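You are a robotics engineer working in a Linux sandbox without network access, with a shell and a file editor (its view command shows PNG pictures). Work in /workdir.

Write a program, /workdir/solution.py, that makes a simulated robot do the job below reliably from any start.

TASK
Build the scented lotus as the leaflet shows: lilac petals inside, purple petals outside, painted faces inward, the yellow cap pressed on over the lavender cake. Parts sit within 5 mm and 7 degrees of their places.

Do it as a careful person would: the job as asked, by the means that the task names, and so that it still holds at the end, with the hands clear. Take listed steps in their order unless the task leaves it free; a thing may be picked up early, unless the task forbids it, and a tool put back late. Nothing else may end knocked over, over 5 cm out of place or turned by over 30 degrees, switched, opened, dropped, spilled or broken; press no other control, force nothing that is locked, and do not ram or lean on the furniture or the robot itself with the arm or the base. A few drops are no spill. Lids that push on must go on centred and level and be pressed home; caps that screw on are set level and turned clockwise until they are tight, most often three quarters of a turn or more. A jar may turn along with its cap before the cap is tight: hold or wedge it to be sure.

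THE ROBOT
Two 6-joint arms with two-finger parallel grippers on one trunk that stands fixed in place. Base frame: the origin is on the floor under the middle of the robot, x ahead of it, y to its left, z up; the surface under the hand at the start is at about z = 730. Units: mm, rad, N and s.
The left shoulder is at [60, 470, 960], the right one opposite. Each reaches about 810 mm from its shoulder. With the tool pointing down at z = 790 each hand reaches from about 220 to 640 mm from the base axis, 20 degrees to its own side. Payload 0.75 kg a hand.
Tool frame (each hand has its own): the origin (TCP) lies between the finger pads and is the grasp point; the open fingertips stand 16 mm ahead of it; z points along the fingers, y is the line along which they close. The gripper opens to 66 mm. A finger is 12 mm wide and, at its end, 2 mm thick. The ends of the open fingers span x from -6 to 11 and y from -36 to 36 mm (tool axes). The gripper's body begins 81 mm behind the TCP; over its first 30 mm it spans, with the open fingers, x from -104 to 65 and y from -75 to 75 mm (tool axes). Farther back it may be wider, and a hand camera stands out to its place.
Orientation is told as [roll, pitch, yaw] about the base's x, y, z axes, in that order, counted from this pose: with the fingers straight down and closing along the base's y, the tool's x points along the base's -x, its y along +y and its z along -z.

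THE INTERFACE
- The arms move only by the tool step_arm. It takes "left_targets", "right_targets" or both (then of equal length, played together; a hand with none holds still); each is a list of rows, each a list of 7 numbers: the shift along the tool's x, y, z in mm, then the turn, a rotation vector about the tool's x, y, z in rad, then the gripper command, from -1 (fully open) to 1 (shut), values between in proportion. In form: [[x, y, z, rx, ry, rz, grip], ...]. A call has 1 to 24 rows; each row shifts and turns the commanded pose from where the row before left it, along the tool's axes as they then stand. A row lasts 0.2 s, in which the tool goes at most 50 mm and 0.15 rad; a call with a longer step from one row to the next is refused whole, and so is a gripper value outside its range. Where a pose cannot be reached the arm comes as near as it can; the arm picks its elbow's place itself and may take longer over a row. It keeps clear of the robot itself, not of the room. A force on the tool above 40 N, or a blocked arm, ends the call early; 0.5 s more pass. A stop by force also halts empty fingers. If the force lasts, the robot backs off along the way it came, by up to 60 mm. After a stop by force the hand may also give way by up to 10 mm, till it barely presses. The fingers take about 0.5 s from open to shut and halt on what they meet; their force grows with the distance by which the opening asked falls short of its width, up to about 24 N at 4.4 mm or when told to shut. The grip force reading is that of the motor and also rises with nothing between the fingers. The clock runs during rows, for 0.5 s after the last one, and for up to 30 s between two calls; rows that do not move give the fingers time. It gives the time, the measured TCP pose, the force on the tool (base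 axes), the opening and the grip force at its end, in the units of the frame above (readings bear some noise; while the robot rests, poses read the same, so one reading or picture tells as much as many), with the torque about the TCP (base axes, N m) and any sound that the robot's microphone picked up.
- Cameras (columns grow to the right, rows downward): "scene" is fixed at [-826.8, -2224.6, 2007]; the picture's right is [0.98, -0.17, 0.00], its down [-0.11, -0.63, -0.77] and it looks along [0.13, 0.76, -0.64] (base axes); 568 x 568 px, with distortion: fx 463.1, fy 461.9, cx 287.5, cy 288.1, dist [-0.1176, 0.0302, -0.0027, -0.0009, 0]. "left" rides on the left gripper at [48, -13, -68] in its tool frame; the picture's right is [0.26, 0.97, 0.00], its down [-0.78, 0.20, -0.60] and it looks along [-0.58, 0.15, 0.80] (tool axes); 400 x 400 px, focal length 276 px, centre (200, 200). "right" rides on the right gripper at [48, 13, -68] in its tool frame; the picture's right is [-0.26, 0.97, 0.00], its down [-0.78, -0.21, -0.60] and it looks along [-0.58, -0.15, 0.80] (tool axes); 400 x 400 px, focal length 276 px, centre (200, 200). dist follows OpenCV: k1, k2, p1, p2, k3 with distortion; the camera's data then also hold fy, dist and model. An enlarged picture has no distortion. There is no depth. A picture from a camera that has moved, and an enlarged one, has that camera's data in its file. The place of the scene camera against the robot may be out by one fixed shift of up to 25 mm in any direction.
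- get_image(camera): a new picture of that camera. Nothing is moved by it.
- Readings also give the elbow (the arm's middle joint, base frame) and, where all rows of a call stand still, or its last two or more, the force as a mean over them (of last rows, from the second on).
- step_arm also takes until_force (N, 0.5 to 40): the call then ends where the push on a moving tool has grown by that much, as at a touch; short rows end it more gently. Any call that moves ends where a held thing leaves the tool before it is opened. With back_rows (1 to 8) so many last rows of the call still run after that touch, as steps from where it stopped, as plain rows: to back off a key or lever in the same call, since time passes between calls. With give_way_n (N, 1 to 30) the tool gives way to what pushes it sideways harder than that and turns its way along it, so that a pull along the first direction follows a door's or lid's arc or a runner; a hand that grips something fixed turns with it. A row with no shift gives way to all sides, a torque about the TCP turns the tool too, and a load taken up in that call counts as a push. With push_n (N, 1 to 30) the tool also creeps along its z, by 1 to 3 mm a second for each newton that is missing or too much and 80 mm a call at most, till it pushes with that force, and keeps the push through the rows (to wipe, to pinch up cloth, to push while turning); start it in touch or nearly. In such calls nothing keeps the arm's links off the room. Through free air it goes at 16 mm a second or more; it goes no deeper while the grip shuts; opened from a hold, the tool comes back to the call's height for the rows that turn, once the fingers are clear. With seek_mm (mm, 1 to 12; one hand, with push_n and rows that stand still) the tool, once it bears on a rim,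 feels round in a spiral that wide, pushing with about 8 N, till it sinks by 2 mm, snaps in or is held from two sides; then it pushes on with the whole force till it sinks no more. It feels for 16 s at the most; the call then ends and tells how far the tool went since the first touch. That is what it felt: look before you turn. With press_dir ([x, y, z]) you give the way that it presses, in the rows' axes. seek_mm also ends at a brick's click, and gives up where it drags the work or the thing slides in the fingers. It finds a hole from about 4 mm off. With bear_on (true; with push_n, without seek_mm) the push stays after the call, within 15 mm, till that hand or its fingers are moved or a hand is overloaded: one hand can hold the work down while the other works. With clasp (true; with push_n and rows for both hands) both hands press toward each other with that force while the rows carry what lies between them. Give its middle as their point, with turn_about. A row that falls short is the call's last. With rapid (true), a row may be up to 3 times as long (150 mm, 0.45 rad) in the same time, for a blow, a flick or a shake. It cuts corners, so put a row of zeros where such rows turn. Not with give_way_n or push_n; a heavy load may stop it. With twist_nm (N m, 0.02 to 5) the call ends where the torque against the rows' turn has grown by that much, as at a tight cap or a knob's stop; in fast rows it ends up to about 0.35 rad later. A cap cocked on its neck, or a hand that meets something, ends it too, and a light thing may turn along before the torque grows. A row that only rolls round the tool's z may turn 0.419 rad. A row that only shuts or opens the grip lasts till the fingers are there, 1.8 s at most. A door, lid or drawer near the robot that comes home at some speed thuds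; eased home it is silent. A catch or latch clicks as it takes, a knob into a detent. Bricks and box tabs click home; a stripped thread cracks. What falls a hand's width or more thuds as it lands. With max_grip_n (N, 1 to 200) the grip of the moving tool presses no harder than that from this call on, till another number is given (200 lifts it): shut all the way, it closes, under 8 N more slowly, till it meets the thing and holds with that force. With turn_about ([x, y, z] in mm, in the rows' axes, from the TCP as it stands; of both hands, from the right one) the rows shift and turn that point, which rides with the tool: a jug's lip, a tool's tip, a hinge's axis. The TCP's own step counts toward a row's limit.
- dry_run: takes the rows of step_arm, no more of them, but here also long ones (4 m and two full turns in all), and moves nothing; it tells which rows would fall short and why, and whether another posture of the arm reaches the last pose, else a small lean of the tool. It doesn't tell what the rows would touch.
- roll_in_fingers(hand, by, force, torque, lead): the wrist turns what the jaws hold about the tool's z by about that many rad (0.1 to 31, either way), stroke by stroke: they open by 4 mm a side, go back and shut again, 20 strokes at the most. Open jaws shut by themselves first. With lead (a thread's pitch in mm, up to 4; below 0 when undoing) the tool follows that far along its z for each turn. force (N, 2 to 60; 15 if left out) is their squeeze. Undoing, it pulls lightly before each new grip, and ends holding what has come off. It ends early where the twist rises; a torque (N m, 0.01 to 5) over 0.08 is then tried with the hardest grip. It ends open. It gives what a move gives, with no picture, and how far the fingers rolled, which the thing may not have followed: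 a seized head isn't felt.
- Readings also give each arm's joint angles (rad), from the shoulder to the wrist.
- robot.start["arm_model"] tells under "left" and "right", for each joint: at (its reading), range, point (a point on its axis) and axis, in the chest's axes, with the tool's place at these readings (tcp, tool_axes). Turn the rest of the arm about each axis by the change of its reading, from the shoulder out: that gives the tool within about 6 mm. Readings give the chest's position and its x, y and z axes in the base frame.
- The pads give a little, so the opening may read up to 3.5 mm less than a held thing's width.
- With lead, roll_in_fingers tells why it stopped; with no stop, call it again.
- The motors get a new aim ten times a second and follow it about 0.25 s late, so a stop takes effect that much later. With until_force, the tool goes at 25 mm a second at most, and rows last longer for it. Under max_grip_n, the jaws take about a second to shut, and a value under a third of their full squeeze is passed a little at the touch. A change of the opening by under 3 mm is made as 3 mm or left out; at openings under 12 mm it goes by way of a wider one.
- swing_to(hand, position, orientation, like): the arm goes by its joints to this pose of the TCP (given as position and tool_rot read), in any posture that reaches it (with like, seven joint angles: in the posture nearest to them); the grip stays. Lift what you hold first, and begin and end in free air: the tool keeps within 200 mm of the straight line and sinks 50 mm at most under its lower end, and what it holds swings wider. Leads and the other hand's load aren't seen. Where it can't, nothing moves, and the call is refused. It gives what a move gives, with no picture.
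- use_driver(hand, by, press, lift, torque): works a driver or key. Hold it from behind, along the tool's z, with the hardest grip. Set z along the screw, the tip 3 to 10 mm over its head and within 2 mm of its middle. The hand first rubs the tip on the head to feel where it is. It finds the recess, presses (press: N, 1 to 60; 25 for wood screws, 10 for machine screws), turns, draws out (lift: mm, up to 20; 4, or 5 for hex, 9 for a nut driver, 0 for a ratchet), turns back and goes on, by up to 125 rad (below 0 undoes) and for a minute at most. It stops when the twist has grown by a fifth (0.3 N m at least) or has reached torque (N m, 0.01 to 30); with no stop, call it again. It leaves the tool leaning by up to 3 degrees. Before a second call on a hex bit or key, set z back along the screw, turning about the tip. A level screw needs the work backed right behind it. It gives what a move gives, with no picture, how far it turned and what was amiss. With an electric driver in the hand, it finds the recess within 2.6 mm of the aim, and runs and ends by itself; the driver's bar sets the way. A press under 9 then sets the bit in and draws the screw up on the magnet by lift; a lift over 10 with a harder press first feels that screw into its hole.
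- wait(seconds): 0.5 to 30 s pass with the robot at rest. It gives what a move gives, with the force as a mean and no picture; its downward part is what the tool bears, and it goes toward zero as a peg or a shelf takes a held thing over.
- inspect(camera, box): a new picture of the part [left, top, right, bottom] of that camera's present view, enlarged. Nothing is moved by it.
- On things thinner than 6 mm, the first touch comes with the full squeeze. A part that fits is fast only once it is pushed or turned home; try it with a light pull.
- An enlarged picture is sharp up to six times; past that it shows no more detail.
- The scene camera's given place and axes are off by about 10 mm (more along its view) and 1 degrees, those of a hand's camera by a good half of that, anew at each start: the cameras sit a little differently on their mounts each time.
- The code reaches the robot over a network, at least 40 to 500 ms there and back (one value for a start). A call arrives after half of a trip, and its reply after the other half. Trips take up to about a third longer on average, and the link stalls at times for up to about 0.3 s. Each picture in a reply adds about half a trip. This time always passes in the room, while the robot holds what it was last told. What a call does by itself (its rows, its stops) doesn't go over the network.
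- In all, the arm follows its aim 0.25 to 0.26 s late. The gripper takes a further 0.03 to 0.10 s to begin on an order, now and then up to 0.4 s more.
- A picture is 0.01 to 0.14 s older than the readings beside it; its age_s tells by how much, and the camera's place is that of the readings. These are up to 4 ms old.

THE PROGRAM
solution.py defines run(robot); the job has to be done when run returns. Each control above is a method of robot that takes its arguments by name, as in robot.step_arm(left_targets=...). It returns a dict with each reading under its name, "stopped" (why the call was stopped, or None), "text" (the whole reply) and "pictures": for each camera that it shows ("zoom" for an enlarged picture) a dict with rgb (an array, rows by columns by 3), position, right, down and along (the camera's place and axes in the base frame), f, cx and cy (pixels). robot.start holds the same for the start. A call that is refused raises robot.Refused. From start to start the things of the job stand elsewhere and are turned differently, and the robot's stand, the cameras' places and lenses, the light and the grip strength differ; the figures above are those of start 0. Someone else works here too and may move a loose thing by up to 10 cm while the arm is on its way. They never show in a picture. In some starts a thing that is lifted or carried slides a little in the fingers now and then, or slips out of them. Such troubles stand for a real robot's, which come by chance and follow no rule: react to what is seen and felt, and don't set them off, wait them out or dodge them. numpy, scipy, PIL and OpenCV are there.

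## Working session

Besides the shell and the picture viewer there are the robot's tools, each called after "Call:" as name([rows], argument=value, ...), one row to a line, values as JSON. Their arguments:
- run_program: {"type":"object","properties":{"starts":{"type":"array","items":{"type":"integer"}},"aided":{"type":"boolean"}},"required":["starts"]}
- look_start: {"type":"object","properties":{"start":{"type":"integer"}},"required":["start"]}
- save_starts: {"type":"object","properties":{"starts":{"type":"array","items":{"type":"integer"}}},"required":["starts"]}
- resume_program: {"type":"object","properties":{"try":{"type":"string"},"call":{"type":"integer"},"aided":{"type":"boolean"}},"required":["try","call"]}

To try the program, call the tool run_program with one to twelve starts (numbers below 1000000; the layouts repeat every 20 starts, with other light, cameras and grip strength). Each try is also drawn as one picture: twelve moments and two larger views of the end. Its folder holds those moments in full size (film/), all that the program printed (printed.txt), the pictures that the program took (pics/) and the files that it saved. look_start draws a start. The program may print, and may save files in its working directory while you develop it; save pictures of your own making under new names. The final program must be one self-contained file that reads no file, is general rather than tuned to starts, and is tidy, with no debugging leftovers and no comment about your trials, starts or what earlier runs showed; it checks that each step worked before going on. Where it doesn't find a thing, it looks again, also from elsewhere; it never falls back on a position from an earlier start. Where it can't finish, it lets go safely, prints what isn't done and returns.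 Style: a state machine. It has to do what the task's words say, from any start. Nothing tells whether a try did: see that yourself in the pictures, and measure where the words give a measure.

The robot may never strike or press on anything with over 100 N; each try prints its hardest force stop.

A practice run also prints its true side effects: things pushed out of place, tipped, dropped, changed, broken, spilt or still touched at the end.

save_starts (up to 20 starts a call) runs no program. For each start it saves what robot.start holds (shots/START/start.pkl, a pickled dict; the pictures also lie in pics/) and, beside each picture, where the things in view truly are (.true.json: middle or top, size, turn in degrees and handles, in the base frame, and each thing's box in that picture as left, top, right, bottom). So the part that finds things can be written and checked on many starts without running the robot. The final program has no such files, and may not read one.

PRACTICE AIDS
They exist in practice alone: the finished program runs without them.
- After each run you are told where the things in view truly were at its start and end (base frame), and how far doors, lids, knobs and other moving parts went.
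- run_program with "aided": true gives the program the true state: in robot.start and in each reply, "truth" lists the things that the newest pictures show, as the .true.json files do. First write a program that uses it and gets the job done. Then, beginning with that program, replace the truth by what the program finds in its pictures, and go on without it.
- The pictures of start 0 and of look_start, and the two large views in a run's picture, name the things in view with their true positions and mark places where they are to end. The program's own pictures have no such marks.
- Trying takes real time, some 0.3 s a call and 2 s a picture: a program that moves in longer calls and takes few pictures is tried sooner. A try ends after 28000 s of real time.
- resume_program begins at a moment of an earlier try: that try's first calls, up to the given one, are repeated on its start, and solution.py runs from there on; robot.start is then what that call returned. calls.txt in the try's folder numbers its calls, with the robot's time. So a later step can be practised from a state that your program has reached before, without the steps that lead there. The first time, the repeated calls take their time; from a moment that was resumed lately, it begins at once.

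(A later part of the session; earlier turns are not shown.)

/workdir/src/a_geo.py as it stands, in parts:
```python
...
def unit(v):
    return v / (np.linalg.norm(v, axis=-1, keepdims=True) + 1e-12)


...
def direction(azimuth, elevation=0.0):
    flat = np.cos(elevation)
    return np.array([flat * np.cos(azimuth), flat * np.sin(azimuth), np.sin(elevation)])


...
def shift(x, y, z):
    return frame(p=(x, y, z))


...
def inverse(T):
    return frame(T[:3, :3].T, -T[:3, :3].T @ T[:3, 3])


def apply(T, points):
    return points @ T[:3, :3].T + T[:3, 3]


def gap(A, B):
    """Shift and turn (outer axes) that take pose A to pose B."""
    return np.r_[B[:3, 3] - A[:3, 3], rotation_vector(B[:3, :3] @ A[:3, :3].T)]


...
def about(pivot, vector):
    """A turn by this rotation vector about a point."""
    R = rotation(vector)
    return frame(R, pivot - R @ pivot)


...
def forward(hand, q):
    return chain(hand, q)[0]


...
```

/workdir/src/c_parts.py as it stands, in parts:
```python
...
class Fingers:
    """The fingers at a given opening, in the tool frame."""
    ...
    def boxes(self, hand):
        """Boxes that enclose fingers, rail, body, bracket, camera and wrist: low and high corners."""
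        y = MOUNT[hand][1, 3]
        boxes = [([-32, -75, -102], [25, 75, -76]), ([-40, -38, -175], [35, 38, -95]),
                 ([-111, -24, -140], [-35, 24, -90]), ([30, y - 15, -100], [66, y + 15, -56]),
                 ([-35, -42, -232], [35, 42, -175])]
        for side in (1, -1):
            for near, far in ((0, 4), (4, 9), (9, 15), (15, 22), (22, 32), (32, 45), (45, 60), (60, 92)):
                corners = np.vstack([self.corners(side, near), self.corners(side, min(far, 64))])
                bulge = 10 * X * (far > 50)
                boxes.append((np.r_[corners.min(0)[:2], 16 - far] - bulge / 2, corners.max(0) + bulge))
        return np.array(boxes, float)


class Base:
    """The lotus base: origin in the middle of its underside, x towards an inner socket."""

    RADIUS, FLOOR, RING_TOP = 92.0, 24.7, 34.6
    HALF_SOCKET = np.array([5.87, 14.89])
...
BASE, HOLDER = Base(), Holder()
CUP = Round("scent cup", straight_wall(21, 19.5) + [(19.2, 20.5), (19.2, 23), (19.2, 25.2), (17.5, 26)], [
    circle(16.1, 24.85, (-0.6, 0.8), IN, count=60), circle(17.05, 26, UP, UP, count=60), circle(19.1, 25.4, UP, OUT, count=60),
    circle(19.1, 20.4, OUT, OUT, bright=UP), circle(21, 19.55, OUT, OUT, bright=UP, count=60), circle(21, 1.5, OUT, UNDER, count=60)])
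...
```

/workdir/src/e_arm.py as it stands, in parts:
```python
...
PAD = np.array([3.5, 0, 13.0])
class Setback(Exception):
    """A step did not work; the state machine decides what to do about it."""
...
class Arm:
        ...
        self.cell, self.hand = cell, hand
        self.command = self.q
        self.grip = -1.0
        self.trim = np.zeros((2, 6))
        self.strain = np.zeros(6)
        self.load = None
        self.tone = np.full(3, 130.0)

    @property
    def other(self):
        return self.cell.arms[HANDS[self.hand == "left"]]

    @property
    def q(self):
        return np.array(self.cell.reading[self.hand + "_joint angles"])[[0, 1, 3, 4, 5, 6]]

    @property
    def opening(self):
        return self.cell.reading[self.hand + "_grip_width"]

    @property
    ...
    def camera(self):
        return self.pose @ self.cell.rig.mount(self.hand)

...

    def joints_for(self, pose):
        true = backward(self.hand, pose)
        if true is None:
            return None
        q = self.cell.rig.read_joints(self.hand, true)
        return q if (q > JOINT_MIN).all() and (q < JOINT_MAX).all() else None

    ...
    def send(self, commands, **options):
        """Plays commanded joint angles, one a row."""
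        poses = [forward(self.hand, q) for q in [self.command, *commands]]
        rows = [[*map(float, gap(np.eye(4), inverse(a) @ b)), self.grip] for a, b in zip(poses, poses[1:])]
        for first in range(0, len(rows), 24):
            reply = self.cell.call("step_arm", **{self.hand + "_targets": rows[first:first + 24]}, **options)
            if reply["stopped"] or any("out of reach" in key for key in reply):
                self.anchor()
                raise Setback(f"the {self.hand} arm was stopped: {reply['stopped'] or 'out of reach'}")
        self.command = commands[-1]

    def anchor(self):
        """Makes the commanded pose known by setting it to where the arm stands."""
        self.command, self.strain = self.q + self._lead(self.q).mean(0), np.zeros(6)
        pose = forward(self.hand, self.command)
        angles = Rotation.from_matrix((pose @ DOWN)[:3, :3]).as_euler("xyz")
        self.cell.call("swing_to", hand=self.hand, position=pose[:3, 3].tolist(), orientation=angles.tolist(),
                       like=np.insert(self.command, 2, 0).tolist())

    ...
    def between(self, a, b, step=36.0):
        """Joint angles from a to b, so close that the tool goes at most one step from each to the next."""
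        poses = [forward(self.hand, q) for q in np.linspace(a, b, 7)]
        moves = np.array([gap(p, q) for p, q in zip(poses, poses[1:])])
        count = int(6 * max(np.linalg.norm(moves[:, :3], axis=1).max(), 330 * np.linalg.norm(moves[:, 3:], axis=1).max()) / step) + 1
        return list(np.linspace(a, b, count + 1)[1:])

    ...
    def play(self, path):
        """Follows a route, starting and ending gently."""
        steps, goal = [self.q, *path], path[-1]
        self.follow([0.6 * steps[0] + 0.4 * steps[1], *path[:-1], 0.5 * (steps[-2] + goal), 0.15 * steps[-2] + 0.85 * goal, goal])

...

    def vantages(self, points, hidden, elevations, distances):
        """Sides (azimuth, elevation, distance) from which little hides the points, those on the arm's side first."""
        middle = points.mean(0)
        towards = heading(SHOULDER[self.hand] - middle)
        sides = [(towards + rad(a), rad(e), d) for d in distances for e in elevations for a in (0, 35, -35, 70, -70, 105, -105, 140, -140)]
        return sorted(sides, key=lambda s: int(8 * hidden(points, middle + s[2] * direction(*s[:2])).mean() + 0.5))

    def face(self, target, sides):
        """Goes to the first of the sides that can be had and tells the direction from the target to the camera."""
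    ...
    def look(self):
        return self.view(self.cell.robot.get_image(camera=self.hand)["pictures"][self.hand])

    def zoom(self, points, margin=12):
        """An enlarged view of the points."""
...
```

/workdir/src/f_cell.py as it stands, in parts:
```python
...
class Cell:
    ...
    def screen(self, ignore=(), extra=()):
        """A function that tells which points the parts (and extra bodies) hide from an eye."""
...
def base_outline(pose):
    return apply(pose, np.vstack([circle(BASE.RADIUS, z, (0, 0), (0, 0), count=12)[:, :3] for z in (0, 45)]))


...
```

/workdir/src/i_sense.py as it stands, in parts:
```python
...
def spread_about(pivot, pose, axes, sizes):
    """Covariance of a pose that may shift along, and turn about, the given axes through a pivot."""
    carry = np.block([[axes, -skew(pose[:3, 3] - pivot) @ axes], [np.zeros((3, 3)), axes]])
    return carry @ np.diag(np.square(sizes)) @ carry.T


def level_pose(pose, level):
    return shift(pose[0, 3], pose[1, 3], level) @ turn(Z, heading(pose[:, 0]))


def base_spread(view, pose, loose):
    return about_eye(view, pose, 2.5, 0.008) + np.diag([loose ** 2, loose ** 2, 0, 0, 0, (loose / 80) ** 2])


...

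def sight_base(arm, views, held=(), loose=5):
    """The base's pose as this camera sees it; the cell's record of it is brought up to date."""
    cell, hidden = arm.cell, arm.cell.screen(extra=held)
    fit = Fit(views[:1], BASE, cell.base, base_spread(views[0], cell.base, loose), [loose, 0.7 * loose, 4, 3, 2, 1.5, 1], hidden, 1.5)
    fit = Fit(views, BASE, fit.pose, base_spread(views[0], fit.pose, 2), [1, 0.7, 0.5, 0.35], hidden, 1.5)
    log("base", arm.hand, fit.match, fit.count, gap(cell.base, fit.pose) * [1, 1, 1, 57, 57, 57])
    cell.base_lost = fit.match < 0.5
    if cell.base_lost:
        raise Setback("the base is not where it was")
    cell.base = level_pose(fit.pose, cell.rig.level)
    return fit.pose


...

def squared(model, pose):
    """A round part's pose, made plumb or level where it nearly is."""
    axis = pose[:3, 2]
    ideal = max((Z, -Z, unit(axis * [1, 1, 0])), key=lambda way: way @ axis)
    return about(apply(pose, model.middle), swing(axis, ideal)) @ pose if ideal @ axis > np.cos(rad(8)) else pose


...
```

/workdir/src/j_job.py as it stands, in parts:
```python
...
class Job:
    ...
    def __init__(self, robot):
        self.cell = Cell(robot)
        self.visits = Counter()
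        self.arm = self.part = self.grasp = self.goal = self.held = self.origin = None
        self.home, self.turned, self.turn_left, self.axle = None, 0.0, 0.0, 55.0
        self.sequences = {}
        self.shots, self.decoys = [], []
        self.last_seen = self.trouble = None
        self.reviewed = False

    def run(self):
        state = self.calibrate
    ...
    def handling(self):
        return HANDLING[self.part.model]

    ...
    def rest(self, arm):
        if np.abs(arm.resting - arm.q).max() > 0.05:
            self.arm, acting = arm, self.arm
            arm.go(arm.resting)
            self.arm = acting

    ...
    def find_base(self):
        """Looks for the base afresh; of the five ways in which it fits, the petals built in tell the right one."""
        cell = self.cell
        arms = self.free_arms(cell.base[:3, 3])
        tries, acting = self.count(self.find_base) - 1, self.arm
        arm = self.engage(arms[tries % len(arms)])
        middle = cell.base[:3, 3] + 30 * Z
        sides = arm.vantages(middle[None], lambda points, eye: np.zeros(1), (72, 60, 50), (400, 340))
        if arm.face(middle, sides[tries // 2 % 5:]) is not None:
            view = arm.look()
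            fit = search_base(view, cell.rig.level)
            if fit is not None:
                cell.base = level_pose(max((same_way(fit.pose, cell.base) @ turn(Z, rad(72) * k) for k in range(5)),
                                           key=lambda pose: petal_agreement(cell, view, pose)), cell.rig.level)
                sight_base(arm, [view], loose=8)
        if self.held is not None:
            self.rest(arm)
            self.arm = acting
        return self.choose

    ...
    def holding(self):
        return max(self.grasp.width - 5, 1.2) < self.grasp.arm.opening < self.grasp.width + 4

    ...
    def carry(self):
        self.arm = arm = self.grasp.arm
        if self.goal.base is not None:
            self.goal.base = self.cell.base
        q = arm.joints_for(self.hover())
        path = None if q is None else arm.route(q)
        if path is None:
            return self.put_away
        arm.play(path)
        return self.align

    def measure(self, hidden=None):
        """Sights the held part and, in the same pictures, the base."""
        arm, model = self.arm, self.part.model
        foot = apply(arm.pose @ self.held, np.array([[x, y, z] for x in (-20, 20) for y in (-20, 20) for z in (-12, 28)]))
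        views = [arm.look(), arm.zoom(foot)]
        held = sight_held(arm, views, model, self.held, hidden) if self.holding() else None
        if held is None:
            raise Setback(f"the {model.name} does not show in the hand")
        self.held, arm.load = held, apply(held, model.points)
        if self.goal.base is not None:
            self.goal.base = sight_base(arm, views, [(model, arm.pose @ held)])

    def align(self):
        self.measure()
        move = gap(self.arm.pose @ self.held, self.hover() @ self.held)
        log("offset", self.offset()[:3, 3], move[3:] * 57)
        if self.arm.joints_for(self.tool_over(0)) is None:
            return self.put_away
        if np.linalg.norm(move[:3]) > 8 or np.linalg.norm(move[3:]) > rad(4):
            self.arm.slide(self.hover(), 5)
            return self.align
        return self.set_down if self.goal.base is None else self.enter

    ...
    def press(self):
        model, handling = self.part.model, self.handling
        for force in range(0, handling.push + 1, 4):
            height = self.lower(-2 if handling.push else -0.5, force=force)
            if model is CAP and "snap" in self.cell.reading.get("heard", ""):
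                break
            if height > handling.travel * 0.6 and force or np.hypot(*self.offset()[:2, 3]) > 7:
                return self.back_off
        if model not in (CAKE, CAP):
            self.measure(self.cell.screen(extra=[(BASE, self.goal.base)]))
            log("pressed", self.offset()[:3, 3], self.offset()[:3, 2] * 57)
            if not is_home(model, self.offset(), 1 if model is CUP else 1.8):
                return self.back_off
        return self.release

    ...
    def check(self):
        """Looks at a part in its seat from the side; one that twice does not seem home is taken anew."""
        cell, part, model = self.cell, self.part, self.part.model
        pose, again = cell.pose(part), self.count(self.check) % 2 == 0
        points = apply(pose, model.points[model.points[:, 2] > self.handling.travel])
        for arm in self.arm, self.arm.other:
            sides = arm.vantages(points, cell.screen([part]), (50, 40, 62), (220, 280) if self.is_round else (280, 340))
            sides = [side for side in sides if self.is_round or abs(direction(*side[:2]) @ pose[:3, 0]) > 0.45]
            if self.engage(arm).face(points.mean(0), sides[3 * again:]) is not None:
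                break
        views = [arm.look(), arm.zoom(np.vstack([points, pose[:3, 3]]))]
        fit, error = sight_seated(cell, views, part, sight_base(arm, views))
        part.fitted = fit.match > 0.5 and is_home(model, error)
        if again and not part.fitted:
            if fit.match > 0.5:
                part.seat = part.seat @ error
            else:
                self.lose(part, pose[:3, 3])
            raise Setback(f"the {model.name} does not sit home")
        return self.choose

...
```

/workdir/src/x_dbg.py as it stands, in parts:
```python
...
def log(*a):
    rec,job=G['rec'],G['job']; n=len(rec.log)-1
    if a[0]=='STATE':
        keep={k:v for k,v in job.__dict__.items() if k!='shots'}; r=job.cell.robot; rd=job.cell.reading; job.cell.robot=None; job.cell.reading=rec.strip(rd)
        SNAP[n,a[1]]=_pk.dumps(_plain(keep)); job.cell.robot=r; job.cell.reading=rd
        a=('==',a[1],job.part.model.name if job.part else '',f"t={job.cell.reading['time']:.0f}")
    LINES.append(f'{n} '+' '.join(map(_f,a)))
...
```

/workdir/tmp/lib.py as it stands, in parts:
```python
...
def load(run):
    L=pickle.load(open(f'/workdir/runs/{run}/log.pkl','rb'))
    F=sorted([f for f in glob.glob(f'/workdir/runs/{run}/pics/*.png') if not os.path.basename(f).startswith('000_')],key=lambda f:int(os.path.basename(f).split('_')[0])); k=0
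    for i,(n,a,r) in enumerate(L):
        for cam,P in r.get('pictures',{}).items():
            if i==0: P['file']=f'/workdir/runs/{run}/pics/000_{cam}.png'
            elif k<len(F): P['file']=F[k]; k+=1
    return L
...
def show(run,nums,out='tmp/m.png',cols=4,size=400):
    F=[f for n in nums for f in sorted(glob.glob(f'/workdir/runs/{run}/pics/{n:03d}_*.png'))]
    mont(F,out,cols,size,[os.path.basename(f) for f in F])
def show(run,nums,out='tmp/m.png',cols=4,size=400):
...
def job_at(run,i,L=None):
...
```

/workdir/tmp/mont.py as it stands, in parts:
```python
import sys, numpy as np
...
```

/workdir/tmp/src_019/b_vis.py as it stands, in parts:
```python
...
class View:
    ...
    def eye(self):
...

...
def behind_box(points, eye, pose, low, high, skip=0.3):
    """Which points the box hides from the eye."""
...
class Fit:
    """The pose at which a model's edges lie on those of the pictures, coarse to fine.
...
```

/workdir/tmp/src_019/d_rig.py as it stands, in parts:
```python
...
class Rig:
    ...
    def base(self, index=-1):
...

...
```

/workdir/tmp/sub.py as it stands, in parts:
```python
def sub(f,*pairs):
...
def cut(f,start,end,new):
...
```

View /workdir/tmp/m.png

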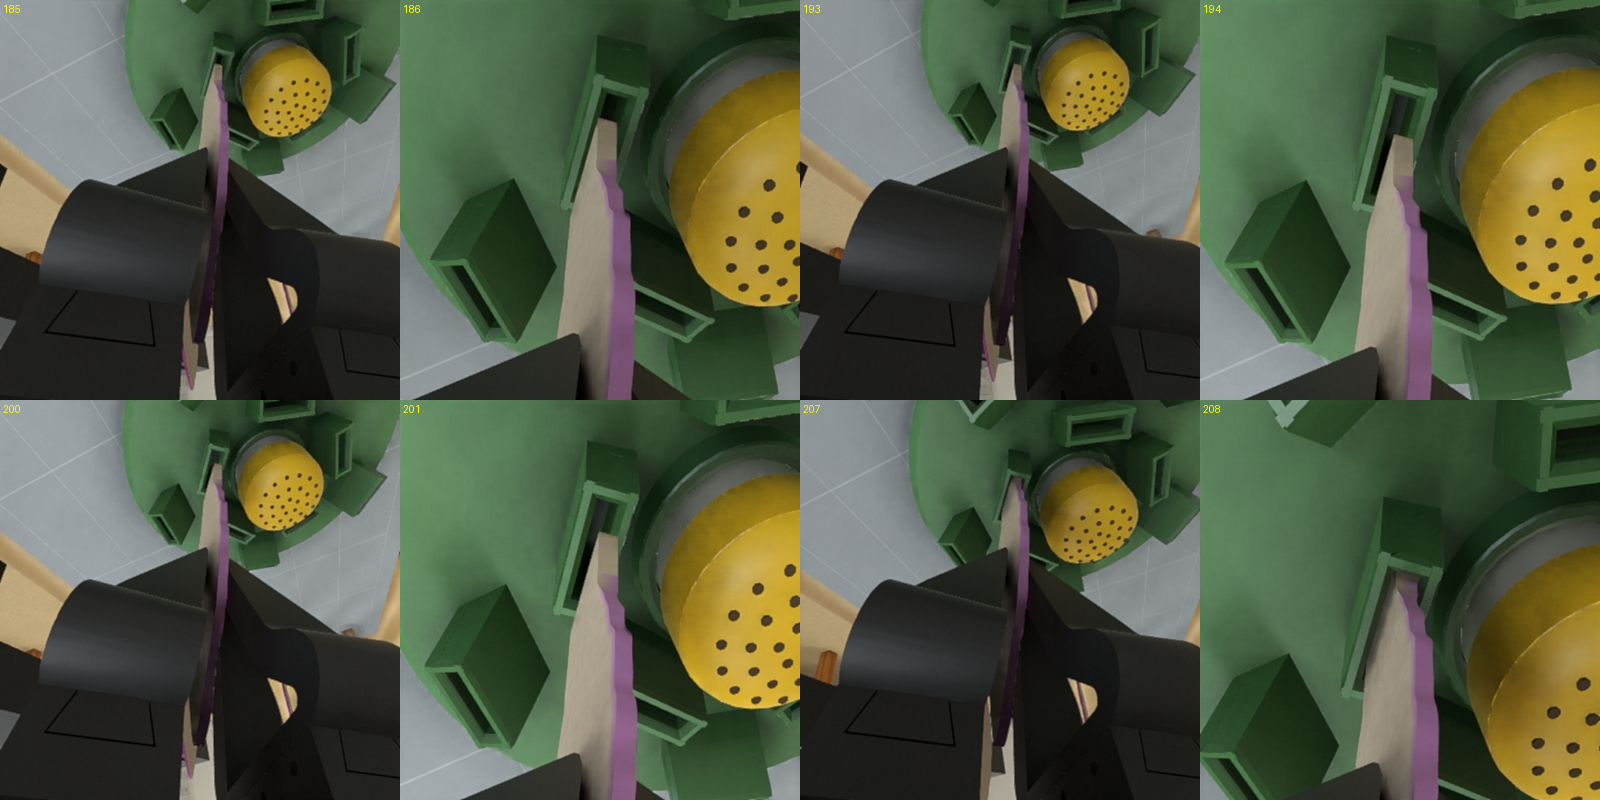

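View /workdir/tmp/m2.png

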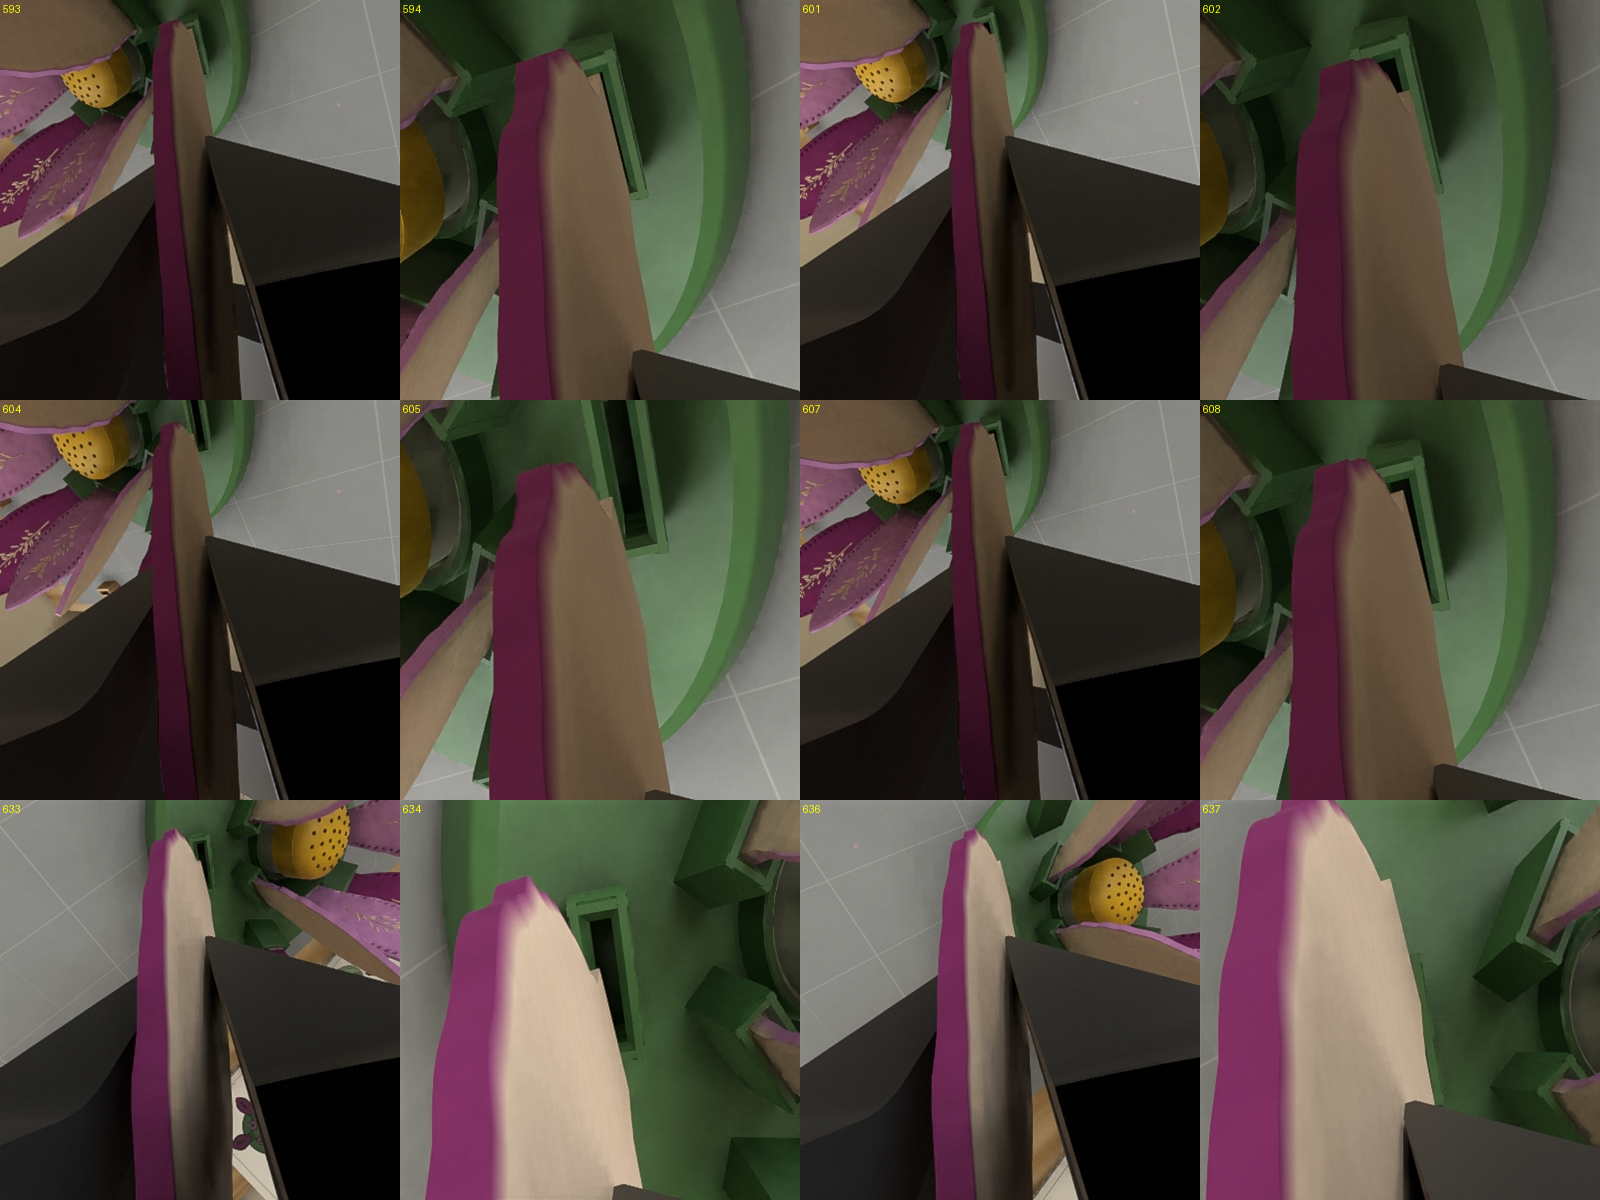

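```bash
cd /workdir && cat > tmp/sum.py <<'E'
import re,sys,glob
for d in sorted(glob.glob(f'/workdir/runs/{sys.argv[1]}_*')):
    L=open(d+'/trace.txt').read().split('\n'); out=[]; cur=''
    for l in L:
        m=re.match(r'(\d+) == (\w+) (.*) t=',l)
        if m:
            cur=m.group(3).split(' ')[-1 if 'petal' not in l else 0][:4]
            if m.group(2) in('back_off','put_away','make_room','find_base','look_near','set_down','give_up'): out.append(f'{m.group(1)}:{m.group(2)[:4]}:{cur}')
        if 'SETBACK' in l: out.append(l.split(' ')[0]+':['+('DROP' if 'left the tool' in l else ' '.join(l.split(' ')[2:])[:46])+']'+cur)
        if 'Traceback' in l: out.append('CRASH')
    print(d.split('_start')[1],len(L),' '.join(out)[:int(sys.argv[2]) if len(sys.argv)>2 else 700])
E
python3 tmp/sum.py 023 500; grep -B16 "SETBACK the scent" runs/023_start127/trace.txt | cut -c1-120;  grep -E "held|pressed|seated|SETB" runs/023_start134/trace.txt | tail -22 | cut -c1-100
```

```text
120 482 467:back:purp
121 550 65:[DROP]cup 68:look:cup 107:back:cup 111:put_:cup 448:back:purp
122 633 140:back:cap 174:back:lila 182:back:lila 188:back:lila 195:back:lila 197:put_:lila 202:back:lila 210:back:lila 217:back:lila 225:back:lila 227:put_:lila 234:back:lila 241:back:lila 248:back:lila 483:back:purp
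123 509 58:[the scent cup is not where it was]cup 60:look:cup 190:back:lila 197:back:lila 208:back:lila 222:back:lila 224:put_:lila 232:back:lila 253:[the lilac petal is not in its socket]lila 255:look:lila 317:[the lilac petal is not where it was]lila 319:look:lila 438:[the lilac petal is not between the fingers]lila 445:[the lilac petal is not where it was]lila 447:look:lila 628:[the lilac petal is not where it was]lila 630:look:lila 674:[the lilac petal is not where it was]lila 676:look:lila 849:[the
124 541 73:back:cup 215:back:lila 386:back:purp 398:back:purp
125 498 
126 544 144:back:cap 263:back:lila 314:back:lila 394:back:purp 402:back:purp 409:back:purp 417:back:purp 419:put_:purp
127 555 69:[the scent cup does not show in the hand]cup 72:look:cup 152:back:cap
128 520 374:back:purp 477:back:purp 537:back:purp
129 490 105:set_:cake
130 635 99:[the lavender cake is not between the fingers]cake 106:[the lavender cake is not where it was]cake 107:look:cake 598:back:purp 612:back:purp 620:back:purp 628:back:purp 630:put_:purp 640:back:purp 647:back:purp 653:back:purp 661:back:purp 663:put_:purp 689:[the purple petal does not sit home]purp 690:look:purp 699:make:purp 699:[no arm can get at the purple petal]purp 700:make:purp 700:[no arm can get at the purple petal]purp 701:make:purp 701:[no arm can get at the purple petal]purp 702:make
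134 706 97:make:cake 138:[step_arm was refused: row 8 steps farther than]cake 144:set_:cake 171:[step_arm was refused: row 5 steps farther than]cake 213:back:cap 333:back:lila 427:back:lila 468:back:purp 479:back:purp 492:back:purp 517:[the purple petal does not sit home]purp 518:look:purp 593:back:purp 595:put_:purp 680:back:purp 686:back:purp 692:back:purp 700:back:purp 702:put_:purp 1045:give:purp
47 found scent cup (0.79 [329.7 436.9 754.9]) (0.42 [649.4 106.  754.9]) (0.40 [646.7 221.9 754.9]) (0.27 [645.1 184.9 7
47 found lavender cake (0.92 [589.4 226.9 754.9])
47 found yellow cap (0.65 [ 547.1 -197.9  754.9])
47 parts (sce [330. 437. 742.] 0) (lav [589. 227. 740.] 0) (yel [ 547. -198.  740.] 0) (lil [547. 457. 744.] 1) (lil [42
47 == choose  t=79
47 == examine scent cup t=79
56 posture (0.84 0.32 721 [ 0. -0.  1.]) (0.84 0.32 720 [ 0. -0.  1.]) (0.84 0.32 718 [ 0. -0.  1.]) (0.84 0.32 720 [ 0.
56 examined [326.9 435.2 751. ] [ 0. -0.  1.] [324.1 431.9 770.8]
56 == plan scent cup t=98
56 grasp left [ 0.  0. -1.] 1.44 60 [463.4  81.9 763.9]
56 == approach scent cup t=98
61 loose 0.80 706 [-0.4 -0.1 -0.2  0.2 -0.1 -0. ] [326.5 435.  750.8]
61 == take scent cup t=108
64 grip 40.10 12.90
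65 == carry scent cup t=118
67 == align scent cup t=125
69 SETBACK the scent cup does not show in the hand
607 pressed [ 0.2  2.3 -0.9] [-0.2 -2.5 56.9]
615 seated purple petal 0.66 282 [ 0.7 -0.1  0.7 -1.5  0.6  2.4]
678 held 0.64 256 [ 2.8  0.3 -2.8 -0.3  0.2  0.6]
684 held 0.63 256 [-1.1  0.2  0.7 -0.4  0.1 -0.2]
690 held 0.63 257 [-1.3  0.1  0.5 -0.  -0.9  0. ]
696 held 0.63 254 [-0.8  0.  -0.2  0.1 -0.9  0.1]
706 held 0.67 254 [-0.8 -0.3 -0.2  0.2 -0.6 -0.4]
713 held 0.73 101 [-1.5 -1.8  0.5  1.3 -1.9 -0.2]
713 pressed [-0.5 -4.2 -0.5] [ 0.9  2.3 56.9]
720 seated purple petal 0.73 113 [ 1.5 -0.5 -2.1  0.7 -3.3 -0.1]
728 held 0.64 253 [ 0.5  0.2  0.4 -0.4  0.6  0.5]
735 held 0.67 104 [-0.7  0.9  1.3 -0.7  0.2 -0.1]
735 pressed [-0.1  0.4 -1.3] [-0.7 -0.3 57. ]
743 seated purple petal 0.64 270 [-0.1  0.4 -1.1 -0.3  2.8 -1.8]
836 held 0.65 259 [ 0.6  0.1 -2.  -0.4  0.9  0.4]
844 held 0.66 121 [ 2.2 -0.   2.  -0.5  3.  -0.5]
844 pressed [-1.   1.  -3.9] [-0.  -2.8 56.9]
852 seated purple petal 0.68 282 [-0.   0.2  0.8  0.6  1.7 -1.8]
930 held 0.67 247 [-0.5 -0.2  1.4 -0.   0.1  0.9]
937 held 0.61 100 [-0.8  2.1 -0.2 -1.2 -0.8  0.4]
937 pressed [ 0.4  1.4 -2. ] [ 1.1 -0.8 57. ]
945 seated purple petal 0.63 270 [ 0.2  0.2 -1.2  0.3  2.5 -1.8]
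```

```bash
cd /workdir && python3 - <<'E'
exec(open('tmp/lib.py').read())
L=load('023_start134')
for i in (138,171):
    print(i,np.array(L[i][1]['left_targets' if 'left_targets' in L[i][1] else 'right_targets'])[:10,:6])
    j=job_at('023_start134',i,L); print(j.arm.hand,j.arm.q)
E
sed -n '/^12[0-9] \|^13[0-9] \|^16[0-9] \|^17[0-2] /p' runs/023_start134/trace.txt | cut -c1-130 | tail -22
```

```text
138 [[ -5.31  -1.61  -2.48   0.    -0.01   0.  ]
 [ -7.05  -2.99  -9.16   0.     0.     0.  ]
 [-10.12  -4.32 -14.04   0.     0.     0.  ]
 [-15.83  -6.83 -24.38   0.     0.     0.  ]
 [-14.03  -7.55 -25.49   0.     0.     0.  ]
 [-13.03  -5.83 -26.57   0.     0.     0.  ]
 [-11.52  -5.29 -27.52   0.     0.     0.  ]
 [ 36.73 -22.07  33.75  -0.02   0.06  -0.  ]
 [ 17.74 -29.55   3.38   0.     0.01   0.  ]
 [ 18.84 -28.76   2.58   0.     0.01   0.  ]]
left [0.13 1.01 0.93 0.06 0.65 0.3 ]
171 [[  7.76   2.31   0.73  -0.     0.     0.11]
 [  8.     1.39   0.68  -0.     0.     0.11]
 [  8.12   0.44   0.64  -0.     0.     0.11]
 [  8.14  -0.52   0.6   -0.     0.     0.11]
 [-13.82 -17.83  25.04   0.05  -0.01   0.15]
 [  7.69  -2.51   0.6   -0.     0.     0.11]
 [  7.36  -3.41   0.56   0.     0.     0.11]
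 [-23.04  -1.13  26.16   0.     0.    -0.01]
 [-12.15  -1.1   12.65   0.    -0.    -0.  ]
 [ -8.74  -0.97   8.69  -0.    -0.    -0.  ]]
left [ 0.98  0.93  0.85 -0.72  1.03 -1.04]
128 posture (0.64 0.64 231 [1.  0.1 0. ]) (0.64 0.65 233 [1.  0.1 0. ]) (0.64 0.64 233 [ 1.   0.1 -0. ]) (0.64 0.63 231 [-1.  -0.1
128 examined [726.2 377.9 746.1] [1.  0.1 0. ] [726.7 377.6 750. ]
128 == plan lavender cake t=238
128 grasp left [0.9 0.  0.5] 5.93 48 [386.1 -66.4 754.4]
128 == approach lavender cake t=238
134 loose 0.73 306 [-1.5 -0.9  0.7 -0.   0.2  0. ] [724.7 377.  746.8]
134 == take lavender cake t=251
136 grip 30.00 5.00
137 == carry lavender cake t=260
138 SETBACK step_arm was refused: row 8 steps farther than a row can; nothing moved
138 == recover lavender cake t=260
164 loose 0.77 308 [-3.2 -3.   1.2  0.   0.5 -0.2] [401.6 -68.1 755.7]
164 == take lavender cake t=315
168 grip 29.50 5.80
169 == carry lavender cake t=327
171 SETBACK step_arm was refused: row 5 steps farther than a row can; nothing moved
171 == recover lavender cake t=332
172 == choose lavender cake t=333
172 == carry lavender cake t=333
```

```bash
cd /workdir && python3 - <<'E'
exec(open('tmp/sub.py').read())
sub('c_parts.py',
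('''        return np.array(boxes, float)

''','''        return np.array(boxes, float)

    def covers(self, points, eye):
        boxes = [(low, high) for low, high in self.boxes("left") if low[0] < 0]
        return np.any([behind_box(points, eye, np.eye(4), low, high) for low, high in boxes], 0)

'''))
sub('e_arm.py',
('''        poses = [forward(self.hand, q) for q in [self.command, *commands]]
''','''        steps = [q for a, b in zip([self.command, *commands], commands) for q in self.between(a, b, 47)]
        poses = [forward(self.hand, q) for q in [self.command, *steps]]
'''),
('''    def vantages(self, points, hidden, elevations, distances):
        """Sides (azimuth, elevation, distance) from which little hides the points, those on the arm's side first."""
        middle = points.mean(0)
''','''    def vantages(self, points, hidden, elevations, distances, normal=None):
        """Sides (azimuth, elevation, distance) from which the points, or a face with this normal, show best."""
        def blindness(side):
            way = direction(*side[:2])
            return hidden(points, middle + side[2] * way).mean() + (0 if normal is None else (1 - abs(way @ normal)) ** 1.5)

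        middle = points.mean(0)
'''),
('''        return sorted(sides, key=lambda s: int(8 * hidden(points, middle + s[2] * direction(*s[:2])).mean() + 0.5))''',
'''        return sorted(sides, key=lambda side: round(8 * blindness(side)))'''),
('''    def joints_for(self, pose):''','''    @property
    def body(self):
        return Fingers(self.opening), self.pose

    def joints_for(self, pose):'''))
cut('i_sense.py','def sight_base(','def squared(','''def fit_base(cell, views, bodies=(), loose=5):
    """The fit of the base near its known pose; the parts and the given bodies may hide some of it."""
    hidden = cell.screen(extra=bodies)
    fit = Fit(views[:1], BASE, cell.base, base_spread(views[0], cell.base, loose), [loose, 0.7 * loose, 4, 3, 2, 1.5, 1], hidden, 1.5)
    fit = Fit(views, BASE, fit.pose, base_spread(views[0], fit.pose, 2), [1, 0.7, 0.5, 0.35], hidden, 1.5)
    log("base", fit.match, fit.count, gap(cell.base, fit.pose) * [1, 1, 1, 57, 57, 57])
    return fit


def sight_base(cell, views, bodies=(), loose=5):
    """The base's pose as this camera sees it; the cell's record of it is brought up to date."""
    fit = fit_base(cell, views, bodies, loose)
    cell.base_lost = fit.match < 0.5
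    if cell.base_lost:
        raise Setback("the base is not where it was")
    cell.base = level_pose(fit.pose, cell.rig.level)
    return fit.pose


def evidence(fit):
    return (fit.match - 0.4) * np.sqrt(fit.count)


def sight_held(arm, views, model, held, hidden, edge_on=()):
    """The pose of the held part in the tool frame, or None if it does not show. Edge-on views only refine it."""
    tool, flat = arm.pose, isinstance(model, Petal)
    sizes = [4, 0.6, 4, 0.04, 0.06, 0.02] if flat else [2, 0.4, 2.5, 0.02, 0.05, 0.02]

    def refine(pictures, guess, scales):
        return Fit(pictures, model, guess, spread_about(apply(tool, PAD), guess, tool[:3, :3], sizes), scales, hidden, 4)

    def attempt(across, along, twist):
        guess = tool @ shift(across, 0, along) @ about(PAD, twist * Y) @ held
        return refine(views, refine(views[:1], guess, [3, 2, 1.5, 1, 0.7]).pose, [1, 0.7, 0.5, 0.3])

    best = attempt(0, 0, 0)
    move = gap(held, inverse(tool) @ best.pose)
    log("held", best.match, best.count, move * [1, 1, 1, 57, 57, 57])
    if best.match < 0.7 or np.linalg.norm(move[:3]) > 5 or np.linalg.norm(move[3:]) > 0.06:
        slips = product((0, -8, 8), (0, 10, -10, 20), (0, -0.15, 0.15, -0.35, 0.35)) if flat else \\
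            product((0, -5, 5), (0, 6), (0, -0.2, 0.2, -0.4, 0.4, -0.65, 0.65))
        best = max((attempt(*slip) for slip in slips), key=evidence)
        log("held again", best.match, best.count, gap(held, inverse(tool) @ best.pose) * [1, 1, 1, 57, 57, 57])
    final = refine([*views, *edge_on], best.pose, [0.7, 0.5, 0.3, 0.3])
    log("held final", final.match, final.count, gap(inverse(tool) @ best.pose, inverse(tool) @ final.pose) * [1, 1, 1, 57, 57, 57])
    return inverse(tool) @ final.pose if best.match > 0.4 else None


''')
s=open('src/j_job.py').read().replace('sight_base(arm, ','sight_base(cell, '); open('src/j_job.py','w').write(s)
cut('j_job.py','    def measure(','    def align(','''    def post_lookout(self):
        """The own camera sees a petal that is held by its faces edge-on, so the other hand's camera comes to see its face."""
        arm, pose = self.arm, self.arm.pose @ self.held
        blade = apply(pose, self.part.model.points[self.part.model.points[:, 2] < self.handling.hold])
        sides = arm.other.vantages(blade, self.cell.screen(extra=[arm.body]), (45, 33, 57), (300, 360, 250), pose[:3, 0])
        self.arm = arm.other
        self.arm.anchor()
        self.watched = self.arm.face(blade.mean(0), sides[:45]) is not None
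        log("lookout", self.watched, unit(self.arm.camera[:3, 3] - blade.mean(0)), unit(self.arm.camera[:3, 3] - blade.mean(0)) @ pose[:3, 0])
        self.arm = arm
        return self.align

    def measure(self):
        """Sights the held part and, in the same pictures, the base."""
        cell, arm, model, goal = self.cell, self.arm, self.part.model, self.goal
        pose, bodies = arm.pose @ self.held, []
        views = own = [arm.look(), arm.zoom(apply(pose, np.array(list(product((-20, 20), (-20, 20), (-12, 28))))))]
        if goal.base is not None:
            goal.base = sight_base(cell, own, [(model, pose)])
            bodies = [(BASE, goal.base)]
        if self.watched:
            views = [arm.other.zoom(np.vstack([apply(pose, model.points), base_outline(goal.base)]))]
            fit = fit_base(cell, views, [(model, pose), arm.body])
            if fit.match > 0.5:
                views[0].pose = goal.base @ inverse(fit.pose) @ views[0].pose
            bodies.append(arm.body)
        held = sight_held(arm, views, model, self.held, cell.screen(extra=bodies), own * self.watched) if self.holding() else None
        if held is None:
            raise Setback(f"the {model.name} does not show in the hand")
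        self.held, arm.load = held, apply(held, model.points)

''')
sub('j_job.py',
('''        arm.play(path)
        return self.align
''','''        arm.play(path)
        return self.post_lookout if self.grasp.by_faces else self.align
'''),
('''        self.arm = arm = self.grasp.arm
        if self.goal.base''','''        self.arm = arm = self.grasp.arm
        self.rest(arm.other)
        self.watched = False
        if self.goal.base'''),
('''        self.reviewed = False

''','''        self.watched = self.reviewed = False

'''),
('''            self.measure(self.cell.screen(extra=[(BASE, self.goal.base)]))
''','''            self.measure()
'''),
('1 if model is CUP else 1.8','1 if model is CUP else 1.4'),
('''            sides = arm.vantages(points, cell.screen([part]), (50, 40, 62), (220, 280) if self.is_round else (280, 340))
            sides = [side for side in sides if self.is_round or abs(direction(*side[:2]) @ pose[:3, 0]) > 0.45]
''','''            distances, normal = ((220, 280), None) if self.is_round else ((280, 340), pose[:3, 0])
            sides = arm.vantages(points, cell.screen([part]), (50, 40, 62), distances, normal)
'''))
E
grep -n "sight_base" src/j_job.py; ./build.sh
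```

```text
248:                sight_base(cell, [view], loose=8)
298:        seen = sight_base(cell, [arm.look()])
322:        sight_base(cell, [arm.look()], loose=10)
348:            fit, error = sight_seated(cell, views, part, sight_base(cell, views))
437:            goal.base = sight_base(cell, own, [(model, pose)])
544:        fit, error = sight_seated(cell, views, part, sight_base(cell, views))
562:                base = sight_base(cell, views)
2324 solution.py
```

```bash
cd /workdir && ls src && wc -l src/* solution.py && cat build.sh && ls
```

```text
a_geo.py
b_vis.py
c_parts.py
d_rig.py
e_arm.py
f_cell.py
g_find.py
h_plan.py
i_sense.py
j_job.py
x_dbg.py
   154 src/a_geo.py
   169 src/b_vis.py
   219 src/c_parts.py
    90 src/d_rig.py
   329 src/e_arm.py
   171 src/f_cell.py
    98 src/g_find.py
   248 src/h_plan.py
   162 src/i_sense.py
   616 src/j_job.py
    68 src/x_dbg.py
  2324 solution.py
  4648 total
#!/bin/bash
# usage: build.sh [python lines appended]
cd /workdir; cat src/[a-x]_*.py > solution.py; for l in "$@"; do echo "$l" >> solution.py; done; python3 -c "import ast;ast.parse(open('solution.py').read())"; wc -l solution.py
build.sh
dev
pics
runs
shots
solution.py
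src
start0
tmp
```

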